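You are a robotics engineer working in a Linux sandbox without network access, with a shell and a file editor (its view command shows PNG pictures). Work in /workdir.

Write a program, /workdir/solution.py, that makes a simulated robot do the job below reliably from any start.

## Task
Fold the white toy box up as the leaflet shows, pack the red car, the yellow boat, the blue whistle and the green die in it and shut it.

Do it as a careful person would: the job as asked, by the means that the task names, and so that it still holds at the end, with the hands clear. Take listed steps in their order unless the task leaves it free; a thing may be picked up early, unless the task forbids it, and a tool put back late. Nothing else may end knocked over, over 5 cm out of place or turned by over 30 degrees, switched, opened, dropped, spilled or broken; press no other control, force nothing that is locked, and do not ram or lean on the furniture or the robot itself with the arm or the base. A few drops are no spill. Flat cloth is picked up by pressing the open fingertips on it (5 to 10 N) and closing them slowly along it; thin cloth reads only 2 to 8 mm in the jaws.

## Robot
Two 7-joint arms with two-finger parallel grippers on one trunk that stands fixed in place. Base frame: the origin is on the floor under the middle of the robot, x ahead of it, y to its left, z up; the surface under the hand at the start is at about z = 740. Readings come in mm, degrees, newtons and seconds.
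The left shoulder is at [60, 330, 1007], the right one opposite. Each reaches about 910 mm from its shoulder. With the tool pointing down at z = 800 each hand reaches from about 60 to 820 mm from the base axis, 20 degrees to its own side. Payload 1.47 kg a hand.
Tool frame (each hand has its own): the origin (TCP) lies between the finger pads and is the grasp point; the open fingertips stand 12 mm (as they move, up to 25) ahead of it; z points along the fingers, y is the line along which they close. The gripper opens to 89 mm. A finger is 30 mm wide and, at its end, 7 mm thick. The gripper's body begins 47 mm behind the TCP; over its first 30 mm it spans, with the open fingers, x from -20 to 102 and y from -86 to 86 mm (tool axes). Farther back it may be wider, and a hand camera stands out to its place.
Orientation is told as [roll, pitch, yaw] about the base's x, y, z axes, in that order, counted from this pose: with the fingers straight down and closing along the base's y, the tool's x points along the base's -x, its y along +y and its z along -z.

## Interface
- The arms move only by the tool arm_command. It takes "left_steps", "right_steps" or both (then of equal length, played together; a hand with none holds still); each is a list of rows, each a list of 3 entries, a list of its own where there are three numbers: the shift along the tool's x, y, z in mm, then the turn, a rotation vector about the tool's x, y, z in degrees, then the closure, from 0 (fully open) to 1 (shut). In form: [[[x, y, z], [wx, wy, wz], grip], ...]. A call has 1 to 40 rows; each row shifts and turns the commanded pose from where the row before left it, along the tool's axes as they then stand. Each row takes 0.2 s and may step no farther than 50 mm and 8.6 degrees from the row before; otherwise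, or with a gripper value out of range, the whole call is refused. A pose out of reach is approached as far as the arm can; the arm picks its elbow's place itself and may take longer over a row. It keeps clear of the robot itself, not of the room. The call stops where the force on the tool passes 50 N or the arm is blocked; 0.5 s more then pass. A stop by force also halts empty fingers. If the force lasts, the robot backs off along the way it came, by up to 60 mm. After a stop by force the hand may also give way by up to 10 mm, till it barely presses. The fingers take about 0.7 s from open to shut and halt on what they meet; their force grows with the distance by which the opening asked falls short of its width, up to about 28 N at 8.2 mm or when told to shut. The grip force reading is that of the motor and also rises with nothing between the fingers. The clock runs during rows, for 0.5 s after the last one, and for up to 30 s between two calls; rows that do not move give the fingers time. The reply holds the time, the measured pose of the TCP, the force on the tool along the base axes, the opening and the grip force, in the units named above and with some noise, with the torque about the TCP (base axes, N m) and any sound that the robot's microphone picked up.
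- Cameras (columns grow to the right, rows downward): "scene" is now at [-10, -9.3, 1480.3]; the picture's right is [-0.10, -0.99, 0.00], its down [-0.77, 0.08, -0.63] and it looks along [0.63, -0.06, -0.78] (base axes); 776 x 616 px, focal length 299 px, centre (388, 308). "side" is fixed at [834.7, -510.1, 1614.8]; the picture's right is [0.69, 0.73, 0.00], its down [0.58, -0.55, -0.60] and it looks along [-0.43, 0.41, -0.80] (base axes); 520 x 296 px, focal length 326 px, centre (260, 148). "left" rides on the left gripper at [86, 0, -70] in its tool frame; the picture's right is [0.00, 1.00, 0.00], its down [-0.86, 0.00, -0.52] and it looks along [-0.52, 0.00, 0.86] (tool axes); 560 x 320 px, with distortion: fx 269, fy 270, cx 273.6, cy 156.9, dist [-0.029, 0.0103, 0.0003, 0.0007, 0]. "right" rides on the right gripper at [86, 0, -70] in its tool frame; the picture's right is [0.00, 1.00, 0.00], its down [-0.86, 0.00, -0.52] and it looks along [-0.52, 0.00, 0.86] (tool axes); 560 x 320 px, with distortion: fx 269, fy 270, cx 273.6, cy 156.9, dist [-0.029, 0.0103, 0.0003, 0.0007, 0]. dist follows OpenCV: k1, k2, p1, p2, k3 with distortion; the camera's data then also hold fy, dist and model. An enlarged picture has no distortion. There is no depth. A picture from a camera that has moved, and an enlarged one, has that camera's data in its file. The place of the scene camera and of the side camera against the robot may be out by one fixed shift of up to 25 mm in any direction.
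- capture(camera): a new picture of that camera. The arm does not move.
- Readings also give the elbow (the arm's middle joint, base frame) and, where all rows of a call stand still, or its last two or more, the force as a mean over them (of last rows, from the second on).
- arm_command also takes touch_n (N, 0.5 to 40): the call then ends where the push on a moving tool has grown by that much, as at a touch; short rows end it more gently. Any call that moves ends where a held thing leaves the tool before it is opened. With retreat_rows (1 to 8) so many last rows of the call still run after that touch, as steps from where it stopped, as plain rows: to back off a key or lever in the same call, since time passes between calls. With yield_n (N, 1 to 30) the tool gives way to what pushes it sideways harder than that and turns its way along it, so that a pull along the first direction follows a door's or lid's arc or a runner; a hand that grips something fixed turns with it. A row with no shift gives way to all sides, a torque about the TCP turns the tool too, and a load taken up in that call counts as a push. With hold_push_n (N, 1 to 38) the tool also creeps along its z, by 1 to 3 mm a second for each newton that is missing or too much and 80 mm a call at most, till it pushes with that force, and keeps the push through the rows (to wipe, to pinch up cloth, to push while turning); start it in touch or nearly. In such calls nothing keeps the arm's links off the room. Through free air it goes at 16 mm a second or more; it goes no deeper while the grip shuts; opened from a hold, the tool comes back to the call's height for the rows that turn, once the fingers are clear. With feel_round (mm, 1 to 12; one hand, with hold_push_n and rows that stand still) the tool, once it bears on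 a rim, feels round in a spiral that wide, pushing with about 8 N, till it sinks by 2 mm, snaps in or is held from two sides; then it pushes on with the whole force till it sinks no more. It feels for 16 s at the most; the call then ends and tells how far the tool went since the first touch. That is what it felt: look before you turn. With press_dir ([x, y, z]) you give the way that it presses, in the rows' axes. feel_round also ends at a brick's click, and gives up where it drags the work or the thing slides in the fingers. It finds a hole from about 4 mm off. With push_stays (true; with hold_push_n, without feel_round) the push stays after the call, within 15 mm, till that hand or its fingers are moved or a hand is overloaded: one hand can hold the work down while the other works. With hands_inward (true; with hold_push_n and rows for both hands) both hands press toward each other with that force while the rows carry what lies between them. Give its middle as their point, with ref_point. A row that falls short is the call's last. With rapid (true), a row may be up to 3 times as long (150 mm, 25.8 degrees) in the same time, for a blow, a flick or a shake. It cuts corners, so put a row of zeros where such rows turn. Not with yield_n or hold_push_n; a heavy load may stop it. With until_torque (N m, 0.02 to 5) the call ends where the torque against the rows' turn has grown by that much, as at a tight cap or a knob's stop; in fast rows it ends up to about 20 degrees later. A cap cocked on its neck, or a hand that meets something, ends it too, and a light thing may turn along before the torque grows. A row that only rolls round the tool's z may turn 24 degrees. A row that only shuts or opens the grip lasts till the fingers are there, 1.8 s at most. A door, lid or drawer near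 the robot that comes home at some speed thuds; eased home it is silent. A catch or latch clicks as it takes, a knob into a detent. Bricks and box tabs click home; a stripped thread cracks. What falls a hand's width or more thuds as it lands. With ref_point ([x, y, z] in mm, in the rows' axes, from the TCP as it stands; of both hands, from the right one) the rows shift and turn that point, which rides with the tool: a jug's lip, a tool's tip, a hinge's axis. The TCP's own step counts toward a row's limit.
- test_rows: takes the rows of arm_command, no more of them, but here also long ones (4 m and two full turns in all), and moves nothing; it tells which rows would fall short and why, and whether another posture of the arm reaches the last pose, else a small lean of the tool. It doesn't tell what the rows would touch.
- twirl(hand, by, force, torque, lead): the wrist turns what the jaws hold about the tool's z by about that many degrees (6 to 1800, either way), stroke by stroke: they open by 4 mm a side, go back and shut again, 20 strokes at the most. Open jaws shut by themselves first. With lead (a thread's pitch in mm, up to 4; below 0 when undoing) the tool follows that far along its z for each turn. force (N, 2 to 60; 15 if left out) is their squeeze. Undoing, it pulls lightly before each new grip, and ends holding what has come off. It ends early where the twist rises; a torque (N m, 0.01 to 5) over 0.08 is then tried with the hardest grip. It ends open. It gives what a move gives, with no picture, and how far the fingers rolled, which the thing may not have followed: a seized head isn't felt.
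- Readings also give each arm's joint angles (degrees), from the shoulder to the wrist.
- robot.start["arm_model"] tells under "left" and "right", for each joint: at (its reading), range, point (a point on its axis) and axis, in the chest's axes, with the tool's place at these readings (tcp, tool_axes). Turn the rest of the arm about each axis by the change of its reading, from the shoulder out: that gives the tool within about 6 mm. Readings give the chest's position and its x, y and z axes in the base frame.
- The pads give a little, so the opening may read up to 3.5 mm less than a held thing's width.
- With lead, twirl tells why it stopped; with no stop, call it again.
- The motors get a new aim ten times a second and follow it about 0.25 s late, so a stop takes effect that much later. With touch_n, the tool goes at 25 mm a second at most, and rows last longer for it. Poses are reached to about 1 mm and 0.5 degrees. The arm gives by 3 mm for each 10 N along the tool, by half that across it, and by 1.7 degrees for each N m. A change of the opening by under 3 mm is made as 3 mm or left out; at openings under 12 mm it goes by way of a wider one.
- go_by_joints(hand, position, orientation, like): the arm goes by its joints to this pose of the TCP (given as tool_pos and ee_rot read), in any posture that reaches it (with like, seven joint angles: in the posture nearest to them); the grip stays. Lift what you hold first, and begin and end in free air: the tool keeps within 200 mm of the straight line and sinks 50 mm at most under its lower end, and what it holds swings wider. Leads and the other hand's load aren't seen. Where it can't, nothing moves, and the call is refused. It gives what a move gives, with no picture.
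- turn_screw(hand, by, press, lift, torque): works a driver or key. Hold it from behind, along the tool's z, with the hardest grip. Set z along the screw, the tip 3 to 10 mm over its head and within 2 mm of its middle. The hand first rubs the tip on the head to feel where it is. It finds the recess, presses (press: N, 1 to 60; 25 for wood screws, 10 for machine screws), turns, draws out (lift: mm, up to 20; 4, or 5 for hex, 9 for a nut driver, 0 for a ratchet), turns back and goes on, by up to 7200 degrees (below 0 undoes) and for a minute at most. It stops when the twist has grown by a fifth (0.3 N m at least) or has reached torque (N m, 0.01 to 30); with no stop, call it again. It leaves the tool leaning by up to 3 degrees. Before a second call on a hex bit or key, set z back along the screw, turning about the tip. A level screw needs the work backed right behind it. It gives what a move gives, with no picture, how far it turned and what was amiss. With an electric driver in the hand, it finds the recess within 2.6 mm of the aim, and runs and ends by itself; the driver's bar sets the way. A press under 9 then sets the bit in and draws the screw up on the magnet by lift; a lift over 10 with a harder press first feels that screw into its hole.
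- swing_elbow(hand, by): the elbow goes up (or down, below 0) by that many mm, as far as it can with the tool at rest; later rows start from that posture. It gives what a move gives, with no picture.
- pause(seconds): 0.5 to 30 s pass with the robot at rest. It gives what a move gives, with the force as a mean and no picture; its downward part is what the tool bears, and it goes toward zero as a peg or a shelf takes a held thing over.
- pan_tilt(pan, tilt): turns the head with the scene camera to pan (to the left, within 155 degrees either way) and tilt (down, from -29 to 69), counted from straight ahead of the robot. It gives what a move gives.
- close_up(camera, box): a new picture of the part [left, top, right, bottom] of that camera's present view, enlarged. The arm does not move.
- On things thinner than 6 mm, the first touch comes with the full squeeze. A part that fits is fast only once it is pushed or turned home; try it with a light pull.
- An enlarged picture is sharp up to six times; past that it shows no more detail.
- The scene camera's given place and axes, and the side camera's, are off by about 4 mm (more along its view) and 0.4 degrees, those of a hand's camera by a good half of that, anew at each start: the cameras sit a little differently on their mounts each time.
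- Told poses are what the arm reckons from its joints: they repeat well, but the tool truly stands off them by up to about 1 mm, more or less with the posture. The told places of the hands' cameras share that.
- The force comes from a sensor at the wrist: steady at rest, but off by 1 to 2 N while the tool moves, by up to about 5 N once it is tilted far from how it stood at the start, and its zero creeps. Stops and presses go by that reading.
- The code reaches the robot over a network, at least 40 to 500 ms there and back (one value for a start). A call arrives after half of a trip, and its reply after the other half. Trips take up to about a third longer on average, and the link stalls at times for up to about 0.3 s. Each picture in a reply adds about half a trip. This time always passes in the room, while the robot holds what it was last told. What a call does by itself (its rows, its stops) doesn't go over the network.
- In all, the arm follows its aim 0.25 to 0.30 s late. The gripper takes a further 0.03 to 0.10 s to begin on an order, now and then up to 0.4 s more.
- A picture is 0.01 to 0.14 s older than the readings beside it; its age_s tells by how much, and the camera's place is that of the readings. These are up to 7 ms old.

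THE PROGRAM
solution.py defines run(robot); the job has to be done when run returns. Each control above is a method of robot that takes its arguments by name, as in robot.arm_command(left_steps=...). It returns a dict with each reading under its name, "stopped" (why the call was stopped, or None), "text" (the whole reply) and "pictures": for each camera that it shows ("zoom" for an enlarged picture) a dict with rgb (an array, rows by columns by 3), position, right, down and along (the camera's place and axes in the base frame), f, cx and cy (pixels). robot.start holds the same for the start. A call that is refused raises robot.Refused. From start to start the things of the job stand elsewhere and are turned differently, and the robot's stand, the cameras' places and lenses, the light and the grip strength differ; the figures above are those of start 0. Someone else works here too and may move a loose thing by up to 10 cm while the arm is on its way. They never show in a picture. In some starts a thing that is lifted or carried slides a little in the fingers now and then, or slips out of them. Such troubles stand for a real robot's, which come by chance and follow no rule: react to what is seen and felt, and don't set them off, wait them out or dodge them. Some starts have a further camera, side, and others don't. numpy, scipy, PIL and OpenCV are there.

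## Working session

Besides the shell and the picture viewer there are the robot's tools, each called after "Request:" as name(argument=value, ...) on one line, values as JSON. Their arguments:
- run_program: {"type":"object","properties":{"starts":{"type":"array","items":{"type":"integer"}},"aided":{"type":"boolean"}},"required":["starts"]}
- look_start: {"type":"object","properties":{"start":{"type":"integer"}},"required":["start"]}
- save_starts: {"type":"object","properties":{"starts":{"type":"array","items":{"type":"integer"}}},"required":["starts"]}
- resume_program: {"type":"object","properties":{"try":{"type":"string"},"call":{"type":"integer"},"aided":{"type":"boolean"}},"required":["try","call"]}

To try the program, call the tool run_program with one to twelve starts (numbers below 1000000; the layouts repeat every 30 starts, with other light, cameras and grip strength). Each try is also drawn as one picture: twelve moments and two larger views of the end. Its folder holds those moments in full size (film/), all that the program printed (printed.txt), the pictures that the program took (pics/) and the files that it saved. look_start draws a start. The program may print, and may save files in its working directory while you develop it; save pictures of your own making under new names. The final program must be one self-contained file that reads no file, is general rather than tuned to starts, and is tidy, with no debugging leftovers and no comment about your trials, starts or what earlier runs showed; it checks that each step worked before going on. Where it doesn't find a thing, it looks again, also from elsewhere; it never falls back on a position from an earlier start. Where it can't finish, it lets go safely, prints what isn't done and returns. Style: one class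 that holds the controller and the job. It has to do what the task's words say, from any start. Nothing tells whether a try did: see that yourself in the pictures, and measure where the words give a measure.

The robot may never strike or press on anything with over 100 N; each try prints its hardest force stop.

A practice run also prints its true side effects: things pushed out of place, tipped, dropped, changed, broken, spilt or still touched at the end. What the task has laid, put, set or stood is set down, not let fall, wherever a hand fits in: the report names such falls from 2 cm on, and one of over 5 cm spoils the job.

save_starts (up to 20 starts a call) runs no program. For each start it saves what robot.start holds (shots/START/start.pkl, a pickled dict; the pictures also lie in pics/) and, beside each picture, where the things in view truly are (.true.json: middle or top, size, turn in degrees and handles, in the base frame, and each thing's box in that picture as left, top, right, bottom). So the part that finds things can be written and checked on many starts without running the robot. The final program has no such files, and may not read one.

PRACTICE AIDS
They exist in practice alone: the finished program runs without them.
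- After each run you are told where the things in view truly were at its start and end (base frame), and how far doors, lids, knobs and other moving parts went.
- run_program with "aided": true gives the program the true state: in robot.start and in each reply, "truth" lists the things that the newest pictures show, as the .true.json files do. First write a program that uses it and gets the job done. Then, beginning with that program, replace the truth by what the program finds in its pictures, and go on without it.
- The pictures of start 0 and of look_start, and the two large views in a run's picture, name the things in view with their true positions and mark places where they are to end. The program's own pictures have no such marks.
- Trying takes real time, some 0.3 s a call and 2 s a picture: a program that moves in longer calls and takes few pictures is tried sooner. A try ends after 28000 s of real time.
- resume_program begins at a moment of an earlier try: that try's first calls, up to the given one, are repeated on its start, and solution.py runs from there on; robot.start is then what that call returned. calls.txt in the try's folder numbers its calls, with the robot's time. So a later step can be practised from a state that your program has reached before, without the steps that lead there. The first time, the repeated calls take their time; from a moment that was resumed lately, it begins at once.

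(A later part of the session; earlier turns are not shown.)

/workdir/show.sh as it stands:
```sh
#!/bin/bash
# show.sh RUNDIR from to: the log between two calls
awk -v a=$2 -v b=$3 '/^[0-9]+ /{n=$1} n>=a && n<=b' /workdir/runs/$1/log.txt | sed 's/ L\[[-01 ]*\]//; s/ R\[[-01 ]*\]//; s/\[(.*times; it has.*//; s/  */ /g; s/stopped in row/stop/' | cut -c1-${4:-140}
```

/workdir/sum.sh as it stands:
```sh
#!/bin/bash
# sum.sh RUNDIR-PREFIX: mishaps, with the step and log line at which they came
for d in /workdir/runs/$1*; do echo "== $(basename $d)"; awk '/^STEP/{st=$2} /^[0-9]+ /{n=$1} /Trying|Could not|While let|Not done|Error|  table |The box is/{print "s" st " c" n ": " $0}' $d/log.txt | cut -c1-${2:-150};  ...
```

```bash
cd /workdir; ls runs | tail -12; ./sum.sh 059 170; echo; ./show.sh 059_start5 405 440 170 | sed "s/\[('hardest.*//"
```

```text
055_start4
056_start4
057_start4
058_start4
059_start0
059_start1
059_start2
059_start3
059_start5
059_start6
059_start8
059_start9
== 059_start0
s0 c27:   table 741.1 edge 360 mount [-10.7  -6.2  -2.7   0.1  -0.1  -0.2] goal {'x': np.float64(508.5), 'y': np.float64(50.0), 'yaw': np.float64(-90.0)}
s15 c412: The box is folded, packed and shut.
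== 059_start1
s0 c27:   table 740.1 edge 412 mount [-10.1 -12.1  -0.3   0.4   0.5   0.1] goal {'x': np.float64(507.5), 'y': np.float64(50.0), 'yaw': np.float64(-90.0)}
s1 c125: Trying again: a panel keeps slipping off the finger
s1 c177: Trying again: a panel keeps slipping off the finger
s1 c184: Could not fold up the near side: the near side will not stay up
s1 c237: Trying again: a panel keeps slipping off the finger
s1 c289: Trying again: a panel keeps slipping off the finger
s1 c341: Trying again: a panel keeps slipping off the finger
s1 c393: Trying again: a panel keeps slipping off the finger
s1 c400: Could not fold up the near side: the near side will not stay up
s1 c454: Trying again: a panel keeps slipping off the finger
s1 c506: Trying again: a panel keeps slipping off the finger
s1 c558: Trying again: a panel keeps slipping off the finger
s1 c609: Trying again: a panel keeps slipping off the finger
s1 c616: Could not fold up the near side: the near side will not stay up
s1 c616: Not done: fold up the near side; fold up the far side; fold in the front ears; fold in the back ears; fold and lock the front wall; fold up the back wall and lid
== 059_start2
s0 c28:   table 740.6 edge 412 mount [23.9 -2.2 -5.8  0.2 -0.2  0.3] goal {'x': np.float64(507.5), 'y': np.float64(50.0), 'yaw': np.float64(-90.0)}
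s9 c312: Trying again: the right hand did not get there: stopped in row 14 (right hand): the force on the tool passed its limit at 50 N (the readings are from after the s
s15 c439: The box is folded, packed and shut.
== 059_start3
s0 c27:   table 741.1 edge 412 mount [ -0.6 -18.6   3.4  -0.2   0.    0.1] goal {'x': np.float64(507.5), 'y': np.float64(50.0), 'yaw': np.float64(-90.0)}
s1 c48: Trying again: the left hand did not get there: stopped in row 15 (left hand): the arm was blocked (forearm on something outside); the commanded pose is now the me
s1 c63: Trying again: the left hand did not get there: stopped in row 13 (left hand): the arm was blocked (forearm on something outside); the commanded pose is now the me
s1 c112: Trying again: the right hand did not get there: 103 mm short
s1 c124: Trying again: the right hand did not get there: 102 mm short
s1 c135: Trying again: the right hand did not get there: 103 mm short
s1 c147: Trying again: the right hand did not get there: 102 mm short
s1 c153: Could not fold up the near side: the near side will not stay up
s1 c168: Trying again: the right hand did not get there: 105 mm short
s1 c179: Trying again: the right hand did not get there: 102 mm short
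s1 c191: Trying again: the right hand did not get there: 102 mm short
s1 c203: Trying again: the right hand did not get there: 104 mm short
s1 c209: Could not fold up the near side: the near side will not stay up
s1 c224: Trying again: the right hand did not get there: 103 mm short
s1 c235: Trying again: the right hand did not get there: 103 mm short
s1 c247: Trying again: the right hand did not get there: 101 mm short
s1 c258: Trying again: the right hand did not get there: 101 mm short
s1 c264: Could not fold up the near side: the near side will not stay up
s1 c264: Not done: fold up the near side; fold up the far side; fold in the front ears; fold in the back ears; fold and lock the front wall; fold up the back wall and lid
== 059_start5
s0 c28:   table 740.9 edge 461 mount [ 5.5 16.1  6.4  0.4 -0.3 -0.2] goal {'x': np.float64(557.0), 'y': np.float64(50.0), 'yaw': np.float64(-90.0)}
s12 c349: Trying again: the fingers missed the yellow boat
s15 c418: Trying again: the right hand did not get there: 23 mm short
s15 c427: Trying again: the right hand did not get there: stopped in row 30 (right hand): the force on the tool passed its limit at 61 N (the readings are from after the 
s15 c431: Could not shut the lid: the box cannot be made out
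s15 c431: Could not shut the lid: the box cannot be made out
s15 c431: Could not shut the lid: the box cannot be made out
s15 c431: Not done: shut the lid
== 059_start6
s0 c27:   table 740.8 edge 360 mount [12.3 -2.6  5.  -0.1  0.1  0.2] goal {'x': np.float64(508.5), 'y': np.float64(50.0), 'yaw': np.float64(-90.0)}
s15 c462: The box is folded, packed and shut.
== 059_start8
s0 c27:   table 739.6 edge 410 mount [-17.3  -1.5  11.    0.1  -0.   -0.2] goal {'x': np.float64(506.0), 'y': np.float64(50.0), 'yaw': np.float64(-90.0)}
s1 c120: Trying again: the right hand did not get there: 9 mm short
s15 c461: Trying again: the right hand did not get there: 27 mm short
s15 c464: Could not shut the lid: the box cannot be made out
s15 c464: Could not shut the lid: the box cannot be made out
s15 c464: Could not shut the lid: the box cannot be made out
s15 c464: Not done: shut the lid
== 059_start9
s0 c27:   table 741.2 edge 212 mount [ 6.2 -6.1  1.8 -0.4 -0.2  0.2] goal {'x': np.float64(486.0), 'y': np.float64(-50.0), 'yaw': np.float64(90.0)}
s1 c48: Trying again: the left hand did not get there: stopped in row 19 (left hand): the arm was blocked; the commanded pose is now the measured one
s1 c51: While letting go: the left hand did not get there: stopped in row 2 (left hand): the arm was blocked; the commanded pose is now the measured one
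s1 c52: While letting go: the left hand did not get there: stopped in row 2 (left hand): the arm was blocked; the commanded pose is now the measured one
s1 c136: Could not fold up the near side: the near side will not stay up
s1 c201: Could not fold up the near side: the near side will not stay up
s1 c266: Could not fold up the near side: the near side will not stay up
s1 c266: Not done: fold up the near side; fold up the far side; fold in the front ears; fold in the back ears; fold and lock the front wall; fold up the back wall and lid

405 732s go_by_joints l[-163.7 -263.5 276. ] w32.0 e330 
 TOY 407 scene green die misfit 0.17 [534.8 10.2] err[ -0.2 2.2 -89. ]
STEP 15 at call 407, 732s: shut the lid
 SEE 408 scene 0.92 [565.7 51.3 270.5] err[-1.3 1.3 0.5] fw=89 top=90 in=90 bw=36 flap=88 ns=92 nfe=90 nbe=87 nw=90 fs=90 ffe=90 fbe=87 fw_=88
409 739s l[ 19. -78. 53.8] w0.0 e308 L[ 0 -1 2] 
410 741s l[ 19.4 -77.3 50.2] w0.0 e309 L[-3 0 19] Lfe=91 
411 745s r[-20.2 279.7 36.7] w0.0 e329 L[-2 0 20] Lfe=90 box[567 49 741] -180/0 
412 752s r[-20.4 -23.3 72.9] w0.0 e205 L[-2 0 19] R[-1 -1 2] flap=97 lid=79 
413 754s l[ 19.1 -78. 68.7] w0.0 e308 
414 755s l[ 19.2 -78.1 137.6] w0.0 e311 L[ 1 -1 2] 
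415 758s go_by_joints l[-163.2 -264.1 276.9] w0.0 e331 
416 759s r[-20.4 -24.9 54.8] w0.0 e189 flap=91 lid=89 bw=90 
417 760s r[-21.3 -24.4 82.9] w0.0 e194 flap=94 lid=79 
418 764s r[ 2.2 -55. 95.2] w0.0 e198 R[-7 -5 30] flap=88 lid=75 top=92 box[570 52 741] -179/0 
Trying again: the right hand did not get there: 23 mm short
419 766s r[ 3.5 -54.8 96.5] w11.6 e198 R[-1 -1 3] in=88 box[570 53 745] -179/3 
420 768s r[ -0.3 -52. 131.8] w12.0 e198 flap=89 lid=51 box[566 53 741] -179/0 
421 770s go_by_joints r[-169. 363.6 276. ] w12.0 e331 lid=48 Rbe=89 
 SEE 422 scene 0.65 [565.1 54.5 271.2] err[-0.9 1.5 0.2] fw=89 top=90 in=90 bw=91 lid=75 flap=89 ns=91 nfe=90 nbe=87 nw=90 fs=90 ffe=90 fbe=87 fw_=88
423 777s l[ 19.9 -78. 54.1] w0.0 e307 Lbe=89 
424 779s l[ 20.2 -77.3 50.4] w0.0 e308 L[-2 0 18] 
425 780s l[ 20.3 -77.8 50.4] w0.0 e308 L[-3 0 20] 
426 784s r[-20.3 279.3 36.6] w0.0 e328 L[-3 0 23] 
427 790s r[-12.5 18.6 167.1] w0.0 e270 L[-1 1 5] R[ 0 -1 3] Rw=87 lid=55 box[568 55 755] -179/11 stop 30 (right hand): the force on the tool passed its limit 
Trying again: the right hand did not get there: stop 30 (right hand): the force on the tool passed its limit at 61 N (the readings are from after the stop); the commanded
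428 793s go_by_joints r[-172.7 364.4 275.7] w0.0 e332 Rbe=92 box[568 55 741] -179/0 
429 794s l[ 22.4 -87.4 63.2] w0.0 e309 L[ 0 -1 2] 
430 795s l[ 22.5 -87.3 161.6] w0.0 e313 lid=48 
431 798s go_by_joints l[-159.3 -262.3 276.9] w0.0 e332 
 SEE 432 scene 0.52 [567.3 56.3 271. ] err[-0.7 1.3 -0. ] fw=89 top=90 in=90 bw=98 lid=80 flap=89 ns=91 nfe=90 nbe=87 nw=90 fs=90 ffe=90 fbe=87 fw_=88
 SEE 434 scene 0.45 [861.9 259.6 284.2] err[293.9 204.6 13.2] fw=89 top=90 in=90 bw=92 lid=81 flap=89 ns=91 nfe=90 nbe=87 nw=90 fs=90 ffe=90 fbe=86 fw_=88
 SEE 436 scene 0.45 [862. 259.7 284.2] err[294. 204.7 13.2] fw=89 top=90 in=90 bw=92 lid=81 flap=89 ns=91 nfe=90 nbe=87 nw=90 fs=90 ffe=90 fbe=87 fw_=88
Could not shut the lid: the box cannot be made out
STEP 15 at call 437, 798s: shut the lid
 SEE 438 scene 0.52 [567.3 56.3 270.9] err[-0.7 1.3 -0.1] fw=89 top=90 in=90 bw=98 lid=80 flap=89 ns=91 nfe=90 nbe=87 nw=90 fs=90 ffe=90 fbe=87 fw_=88
 SEE 440 scene 0.45 [861.7 259.5 284.2] err[293.7 204.5 13.2] fw=89 top=90 in=90 bw=92 lid=81 flap=89 ns=91 nfe=90 nbe=87 nw=90 fs=90 ffe=90 fbe=86 fw_=88
 SEE 442 scene 0.45 [862. 259.6 284.2] err[294. 204.6 13.2] fw=89 top=90 in=90 bw=92 lid=81 flap=89 ns=91 nfe=90 nbe=87 nw=90 fs=90 ffe=90 fbe=86 fw_=88
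Could not shut the lid: the box cannot be made out
STEP 15 at call 443, 798s: shut the lid
 SEE 444 scene 0.52 [567.3 56.3 270.9] err[-0.7 1.3 -0.1] fw=89 top=90 in=90 bw=98 lid=80 flap=89 ns=91 nfe=90 nbe=87 nw=90 fs=90 ffe=90 fbe=87 fw_=88
 SEE 446 scene 0.45 [861.9 259.6 284.2] err[293.9 204.6 13.2] fw=89 top=90 in=90 bw=92 lid=81 flap=89 ns=91 nfe=90 nbe=87 nw=90 fs=90 ffe=90 fbe=86 fw_=88
 SEE 448 scene 0.44 [863. 260.1 284.2] err[295. 205.1 13.2] fw=89 top=90 in=90 bw=92 lid=82 flap=89 ns=91 nfe=90 nbe=87 nw=90 fs=90 ffe=90 fbe=87 fw_=88
Could not shut the lid: the box cannot be made out
Not done: shut the lid
ANGLES Rs=89.5 Ls=89.3 fw=89.5 top=90.8 in=88.4 bw=90.4 lid=48.3 flap=88.6 Lw=86.8 Rw=86.8 Lfe=89.6 Rfe=89.6 Lbe=89.0 Rbe=92.1
```

```bash
cd /workdir; ./show.sh 059_start8 445 475 170 | sed "s/\[('hardest.*//"; echo; ./show.sh 059_start2 298 320 170 | sed "s/\[('hardest.*//"
```

```text
445 922s l[-31. 38.2 4.8] w31.9 e248 
446 924s l[-31.8 37.6 89.1] w31.9 e267 
447 926s l[-31.3 37.3 221.1] w31.9 e281 
448 928s go_by_joints l[-121.6 -256.6 276.5] w31.9 e330 
 TOY 450 scene green die misfit 0.24 [486.4 15.1] err[4.4 0.1 0. ]
STEP 15 at call 450, 928s: shut the lid
 SEE 451 scene 0.93 [513.1 54.1 268.2] err[-0.9 0.1 0.2] fw=90 top=90 in=90 bw=35 flap=89 ns=92 nfe=90 nbe=88 nw=93 fs=90 ffe=90 fbe=86 fw_=88
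452 937s l[ 19.5 -76.3 53.5] w0.0 e311 
453 938s l[ 21. -76.7 51.9] w0.0 e312 L[-4 1 20] 
454 944s r[-20.6 280.4 35.5] w0.0 e327 L[-3 1 19] box[515 54 741] 178/0 
455 952s r[-20.6 -22.8 72. ] w0.0 e220 L[-2 0 19] flap=102 lid=81 
456 953s l[ 20.3 -77.5 68.3] w0.0 e311 flap=96 box[515 53 741] 177/0 
457 954s l[ 19.9 -77.4 137. ] w0.0 e314 bw=90 
458 957s go_by_joints l[-121.3 -255.5 276.6] w0.0 e334 
459 959s r[-20.5 -24.1 53.3] w0.0 e203 flap=89 lid=91 bw=90 
460 960s r[-21.6 -23.8 82.7] w0.0 e210 flap=94 lid=80 
461 964s r[ 1. -58. 98.3] w0.0 e215 R[-7 -5 35] flap=88 lid=75 top=89 in=90 box[515 54 745] 177/4 
Trying again: the right hand did not get there: 27 mm short
462 966s r[ 1.3 -58.6 97.6] w12.1 e214 box[516 58 741] 178/0 
463 967s r[ -1.1 -51.5 132. ] w12.1 e218 lid=55 box[514 55 741] 178/0 
464 970s go_by_joints r[-101.1 370.3 275.7] w12.1 e335 flap=89 lid=50 box[522 41 741] 177/0 
 SEE 465 scene 0.59 [521. 45.7 267.1] err[-1. 4.7 0.1] fw=89 top=90 in=90 bw=85 lid=93 flap=89 ns=92 nfe=90 nbe=88 nw=93 fs=90 ffe=90 fbe=86 fw_=88
 SEE 467 scene 0.45 [910.2 -16.8 266.9] err[388.2 -57.8 -0.1] fw=90 top=90 in=90 bw=86 lid=94 flap=89 ns=92 nfe=90 nbe=88 nw=93 fs=90 ffe=90 fbe=86 fw_=88
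 SEE 469 scene 0.45 [910.3 -16.8 266.9] err[388.3 -57.8 -0.1] fw=91 top=90 in=90 bw=86 lid=94 flap=89 ns=92 nfe=90 nbe=88 nw=93 fs=90 ffe=90 fbe=86 fw_=88
Could not shut the lid: the box cannot be made out
STEP 15 at call 470, 970s: shut the lid
 SEE 471 scene 0.59 [521. 45.6 267.1] err[-1. 4.6 0.1] fw=89 top=90 in=90 bw=85 lid=93 flap=89 ns=92 nfe=90 nbe=88 nw=93 fs=90 ffe=90 fbe=86 fw_=88
 SEE 473 scene 0.45 [910.4 -16.8 266.9] err[388.4 -57.8 -0.1] fw=91 top=90 in=90 bw=86 lid=94 flap=89 ns=92 nfe=90 nbe=88 nw=93 fs=90 ffe=90 fbe=86 fw_=88
 SEE 475 scene 0.45 [910.2 -16.8 266.9] err[388.2 -57.8 -0.1] fw=91 top=90 in=90 bw=86 lid=94 flap=89 ns=92 nfe=90 nbe=88 nw=93 fs=90 ffe=90 fbe=86 fw_=88
Could not shut the lid: the box cannot be made out
STEP 15 at call 476, 970s: shut the lid
 SEE 477 scene 0.59 [521. 45.7 267.1] err[-1. 4.7 0.1] fw=89 top=90 in=90 bw=85 lid=94 flap=89 ns=92 nfe=90 nbe=88 nw=93 fs=90 ffe=90 fbe=86 fw_=88
 SEE 479 scene 0.44 [910.2 -16.8 266.9] err[388.2 -57.8 -0.1] fw=91 top=90 in=90 bw=86 lid=94 flap=89 ns=92 nfe=90 nbe=88 nw=93 fs=90 ffe=90 fbe=86 fw_=88
 SEE 481 scene 0.44 [910.5 -16.8 266.9] err[388.5 -57.8 -0.1] fw=91 top=90 in=90 bw=86 lid=95 flap=89 ns=92 nfe=90 nbe=88 nw=93 fs=90 ffe=90 fbe=86 fw_=88
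Could not shut the lid: the box cannot be made out
Not done: shut the lid
ANGLES Rs=90.8 Ls=89.1 fw=89.5 top=89.8 in=89.4 bw=90.5 lid=50.2 flap=89.3 Lw=87.9 Rw=90.6 Lfe=89.6 Rfe=89.6 Lbe=85.9 Rbe=88.6

298 535s r[-64.8 211.4 19.3] w0.0 e304 L[-4 4 36] Rw=152 
299 544s pause L[-4 4 36] 
300 546s r[-138. 211.2 15.5] w0.0 e304 L[-4 4 36] Rw=90 
301 548s r[-137.9 212.3 207.7] w0.0 e325 L[-3 3 35] 
302 549s go_by_joints r[-121.1 361.5 277.9] w0.0 e331 L[-4 4 36] 
303 551s l[ 44.6 167.4 23.5] w0.0 e216 box[518 31 787] -180/39 
304 552s l[ 44.2 167.4 208.5] w0.0 e236 
305 554s go_by_joints l[-117. -265.5 277.1] w0.0 e335 
 SEE 306 scene 0.90 [518.9 48.7 270.4] tilt=40 fw=90 top=89 in=90 flap=88 ns=91 nfe=90 nbe=89 nw=92 fs=90 ffe=90 fbe=86
STEP 9 at call 306, 554s: fold the far wing
 SEE 307 scene 0.90 [518.9 48.7 270.4] tilt=40 fw=90 top=89 in=90 flap=88 ns=91 nfe=90 nbe=88 nw=92 fs=90 ffe=90 fbe=86
308 562s l[-45.5 168. 7.1] w0.0 e222 
309 564s l[-45. 167.9 1.8] w0.0 e223 L[-5 3 32] Rbe=87 box[518 30 788] -180/40 
310 564s l[-45.1 167.9 1.7] w0.0 e224 L[-7 6 37] box[518 30 788] -180/41 
 SEE 311 scene 0.88 [518.7 48.6 270.4] tilt=41 fw=90 top=89 in=90 flap=88 ns=91 nfe=90 nbe=88 nw=92 fs=90 ffe=90 fbe=86
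312 569s r[145.3 213.8 -0.2] w0.0 e280 L[-1 2 3] R[-1 -1 2] box[518 30 788] -180/40 stop 14 (right hand): the force on the tool passed its limit 
Trying again: the right hand did not get there: stop 14 (right hand): the force on the tool passed its limit at 50 N (the readings are from after the stop); the commanded
313 570s r[145.5 214.5 0. ] w12.0 e281 L[-2 2 4] R[ 0 -1 2] 
314 571s r[144.9 214.3 58.2] w12.0 e284 L[-1 1 4] box[518 30 787] -180/40 
315 574s r[143.9 214.6 207.5] w12.0 e287 L[-1 2 4] 
316 576s go_by_joints r[-120.1 361.7 275.7] w12.0 e331 L[-1 1 3] 
317 577s l[-45. 168. 16.5] w0.0 e227 
318 579s l[-44.6 167.2 209.6] w0.0 e263 
319 580s go_by_joints l[-116.6 -265.8 277.7] w0.0 e332 
 SEE 320 scene 0.89 [519. 48.4 270.4] tilt=40 fw=90 top=89 in=90 flap=88 ns=91 nfe=90 nbe=88 nw=92 fs=90 ffe=90 fbe=86
```

```bash
cd /workdir; for s in 0 2 6; do echo "== $s"; n=$(grep "STEP 15" runs/059_start$s/log.txt | head -1 | awk '{print $5}' | tr -d ,); ./show.sh 059_start$s $n 999 190 | sed "s/\[('hardest.*//"; done; echo == 4; ./show.sh 058_start4 0 999 190 | tail -32 | sed "s/\[('hardest.*//"
```

```text
== 0
397 785s l[ 21.1 -77.2 55.4] w0.0 e311 
398 787s l[ 20.1 -77.4 50.5] w0.0 e311 L[-3 -1 15] 
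399 788s l[ 20.2 -77.3 50.4] w0.0 e312 L[-5 0 20] 
400 792s r[-20.4 281. 36.4] w0.0 e330 L[-5 0 19] 
401 800s r[-20.9 -22.2 72. ] w0.0 e225 L[-2 0 18] lid=80 flap=103 Rw=88 top=89 box[518 45 741] 179/0 
402 802s l[ 20.5 -77.4 70.1] w0.0 e311 flap=97 box[517 44 741] 179/0 
403 803s l[ 20. -78. 137.4] w0.0 e313 bw=90 
404 806s go_by_joints l[-119.5 -266.9 276. ] w0.0 e334 
405 808s r[-20.4 -24.8 53.5] w0.0 e208 lid=90 flap=91 
406 809s r[-20.5 -24.6 83.2] w0.0 e213 L[ 0 0 -2] lid=88 
407 813s r[ 0.2 -51.5 72.5] w0.0 e217 
408 815s r[ 0. -51.5 48. ] w0.0 e213 R[0 0 2] lid=94 flap=89 Lw=88 
409 841s pause R[0 0 2] 
410 843s r[ -0.1 -51.4 71.9] w0.0 e217 lid=92 
411 845s r[ -0.1 -50.9 137.6] w0.0 e223 
412 847s go_by_joints r[-112.2 360. 277. ] w0.0 e332 Rbe=90 
 SEE 413 scene 0.98 [516.5 43.2 268.5] err[-0.5 -0.8 -0.5] fw=89 top=90 in=90 bw=87 lid=92 flap=89 ns=92 nfe=90 nbe=87 nw=89 fs=91 ffe=90 fbe=87 fw_=87
The box is folded, packed and shut.
ANGLES Rs=90.2 Ls=89.2 fw=89.5 top=89.0 in=90.2 bw=90.5 lid=91.6 flap=88.2 Lw=88.0 Rw=88.1 Lfe=89.6 Rfe=89.6 Lbe=86.5 Rbe=89.5
== 2
425 748s l[ 21.3 -77.4 53.4] w0.0 e310 
426 750s l[ 21.6 -77. 51.4] w0.0 e310 L[-6 2 20] fw=90 
427 754s r[-20.6 280.5 35.6] w0.0 e330 L[-5 2 20] 
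428 762s r[-19.8 -22.7 72. ] w0.0 e223 L[-4 2 19] flap=101 lid=80 Lw=88 box[518 46 741] -179/0 
429 764s l[ 20.9 -77.9 67.9] w0.0 e310 flap=97 fw=90 box[518 46 741] -180/0 
430 765s l[ 21. -78.2 138. ] w0.0 e313 
431 767s go_by_joints l[-114.3 -267.4 277. ] w0.0 e329 
432 768s r[-20. -24.5 53.4] w0.0 e205 flap=90 lid=90 bw=90 
433 769s r[-20.5 -24.7 82.7] w0.0 e211 flap=94 lid=79 
434 773s r[ -0.2 -52. 70.9] w0.0 e214 flap=92 lid=85 
435 775s r[ 0.1 -52.2 47.9] w0.0 e211 R[-1 -1 4] flap=88 lid=94 
436 800s pause R[0 0 4] 
437 802s r[ -0.4 -51.6 71.6] w0.0 e214 flap=87 lid=93 
438 804s r[ 0. -51.7 136.6] w0.0 e220 
439 806s go_by_joints r[-123. 359.3 276. ] w0.0 e333 Rbe=90 
 SEE 440 scene 0.98 [518.9 46.6 270.3] err[0.9 0.6 0.3] fw=89 top=90 in=90 bw=87 lid=91 flap=88 ns=92 nfe=90 nbe=87 nw=92 fs=90 ffe=90 fbe=86 fw_=87
The box is folded, packed and shut.
ANGLES Rs=90.0 Ls=89.5 fw=89.5 top=87.9 in=91.3 bw=90.3 lid=92.6 flap=87.3 Lw=88.0 Rw=90.0 Lfe=89.6 Rfe=89.6 Lbe=86.2 Rbe=89.5
== 6
447 772s l[ 20.4 -76.7 55.2] w0.0 e310 
448 774s l[ 20.9 -76.3 50.9] w0.0 e311 L[-4 1 16] 
449 774s l[ 21. -76.7 50.9] w0.0 e311 L[-6 0 20] 
450 778s r[-20.4 280.5 35.9] w0.0 e329 L[-4 1 20] 
451 786s r[-19.4 -22.3 72.1] w0.0 e221 L[-4 1 19] flap=99 lid=80 
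452 788s l[ 20.6 -76.5 69.9] w0.0 e311 L[-2 0 0] flap=97 box[517 48 741] 179/0 
453 788s l[ 20.2 -77.2 137.5] w0.0 e313 
454 791s go_by_joints l[-118.7 -262.4 276.8] w0.0 e328 
455 792s r[-19.7 -24.9 53.1] w0.0 e204 flap=90 bw=90 lid=90 
456 793s r[-19.3 -25.6 83.6] w0.0 e209 flap=94 lid=80 
457 797s r[ -0. -51.7 72.1] w0.0 e213 flap=93 lid=85 
458 799s r[ 0.3 -52. 48.5] w0.0 e209 R[-1 0 3] flap=88 lid=94 
459 824s pause R[-1 0 3] 
460 826s r[ -0.2 -51.5 72.5] w0.0 e212 lid=92 
461 827s r[ -0.1 -52. 136.8] w0.0 e218 
462 830s go_by_joints r[-116.4 364.7 276. ] w0.0 e332 
 SEE 463 scene 0.98 [518.1 49.2 269.3] err[1.1 1.2 0.3] fw=89 top=90 in=90 bw=88 lid=92 flap=88 ns=92 nfe=90 nbe=87 nw=89 fs=91 ffe=90 fbe=88 fw_=89
The box is folded, packed and shut.
ANGLES Rs=90.1 Ls=89.5 fw=89.5 top=88.7 in=90.5 bw=90.5 lid=91.6 flap=88.2 Lw=88.6 Rw=88.1 Lfe=89.6 Rfe=89.6 Lbe=87.6 Rbe=87.0
== 4
68 778s l[-33.9 38.2 88.2] w32.0 e261 
69 780s l[-33.3 38.2 221.3] w32.0 e278 
70 781s go_by_joints l[-78.2 365.5 276.4] w32.0 e331 
 TOY 72 scene green die misfit 0.12 [453.2 -15.5] err[ 3.2 -0.5 -90. ]
STEP 15 at call 72: shut the lid
 SEE 73 scene 0.97 [482.3 -50.8 90.7] err[ 1.3 0.2 -0.3] fw=89 top=90 in=90 bw=36 flap=89 ns=92 nfe=90 nbe=88 nw=92 fs=90 ffe=90 fbe=86 fw_=86
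74 790s r[ 20. -78.1 53.4] w0.0 e311 
75 791s r[ 19.7 -78.1 51.1] w0.0 e312 R[-5 0 18] box[481 -50 741] 1/0 
76 796s l[-19.5 281.7 36.4] w0.0 e327 L[2 0 0] R[-4 0 17] box[482 -50 741] 1/0 
77 803s l[-21.2 -22.7 71. ] w0.0 e232 L[2 0 1] R[-4 0 17] flap=98 lid=80 Rw=88 bw=90 
78 805s r[ 19.9 -78.2 68.4] w0.0 e312 R[-2 0 0] flap=97 
79 806s r[ 20.3 -78.7 138. ] w0.0 e314 R[-2 0 0] 
80 809s go_by_joints r[ -85.3 -261.8 276.1] w0.0 e329 
81 810s l[-21.3 -24.7 52.2] w0.0 e215 flap=89 lid=91 Lbe=90 
82 811s l[-22.2 -23.9 81. ] w0.0 e222 
83 812s swing_elbow l[-21.8 -24.4 81.6] w0.0 e222 [('left hand out of reach, approached as fa', 'row 1')]
84 816s l[ -1.9 -51.4 70.4] w0.0 e223 
85 818s l[ -1.3 -51.4 48.5] w0.0 e222 L[-1 2 6] lid=92 
86 844s pause L[0 1 5] box[482 -51 741] 1/0 
87 846s l[ -1.5 -51.1 71.1] w0.0 e226 lid=90 
88 847s l[ -1.1 -51.5 136.1] w0.0 e232 
89 849s go_by_joints l[-78. 365.4 275.8] w0.0 e330 
 SEE 90 scene 0.98 [483.3 -50.8 91.1] err[1.3 0.2 0.1] fw=90 top=90 in=90 bw=88 lid=90 flap=89 ns=92 nfe=90 nbe=88 nw=92 fs=90 ffe=90 fbe=86 fw_=86
91 857s l[ -1.6 -52.5 71.5] w0.0 e213 
92 859s l[ -0.9 -52.5 48.5] w0.0 e209 L[0 1 3] lid=94 
93 884s pause L[0 0 3] box[483 -51 741] 1/0 
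94 886s l[ -1. -51.8 72.1] w0.0 e214 flap=88 lid=92 
95 888s l[ -1.4 -52.2 132.7] w0.0 e222 
96 890s go_by_joints l[-76.4 366.6 276.5] w0.0 e332 
 SEE 97 scene 0.97 [483.4 -51.2 90.9] err[ 0.4 -0.2 -0.1] fw=89 top=90 in=90 bw=88 lid=91 flap=89 ns=92 nfe=90 nbe=88 nw=92 fs=91 ffe=90 fbe=86 fw_=86
END at call 97
ANGLES Rs=89.6 Ls=90.2 fw=89.5 top=88.5 in=90.7 bw=90.3 lid=91.5 flap=88.2 Lw=89.2 Rw=88.0 Lfe=89.6 Rfe=89.6 Lbe=89.8 Rbe=86.2
```

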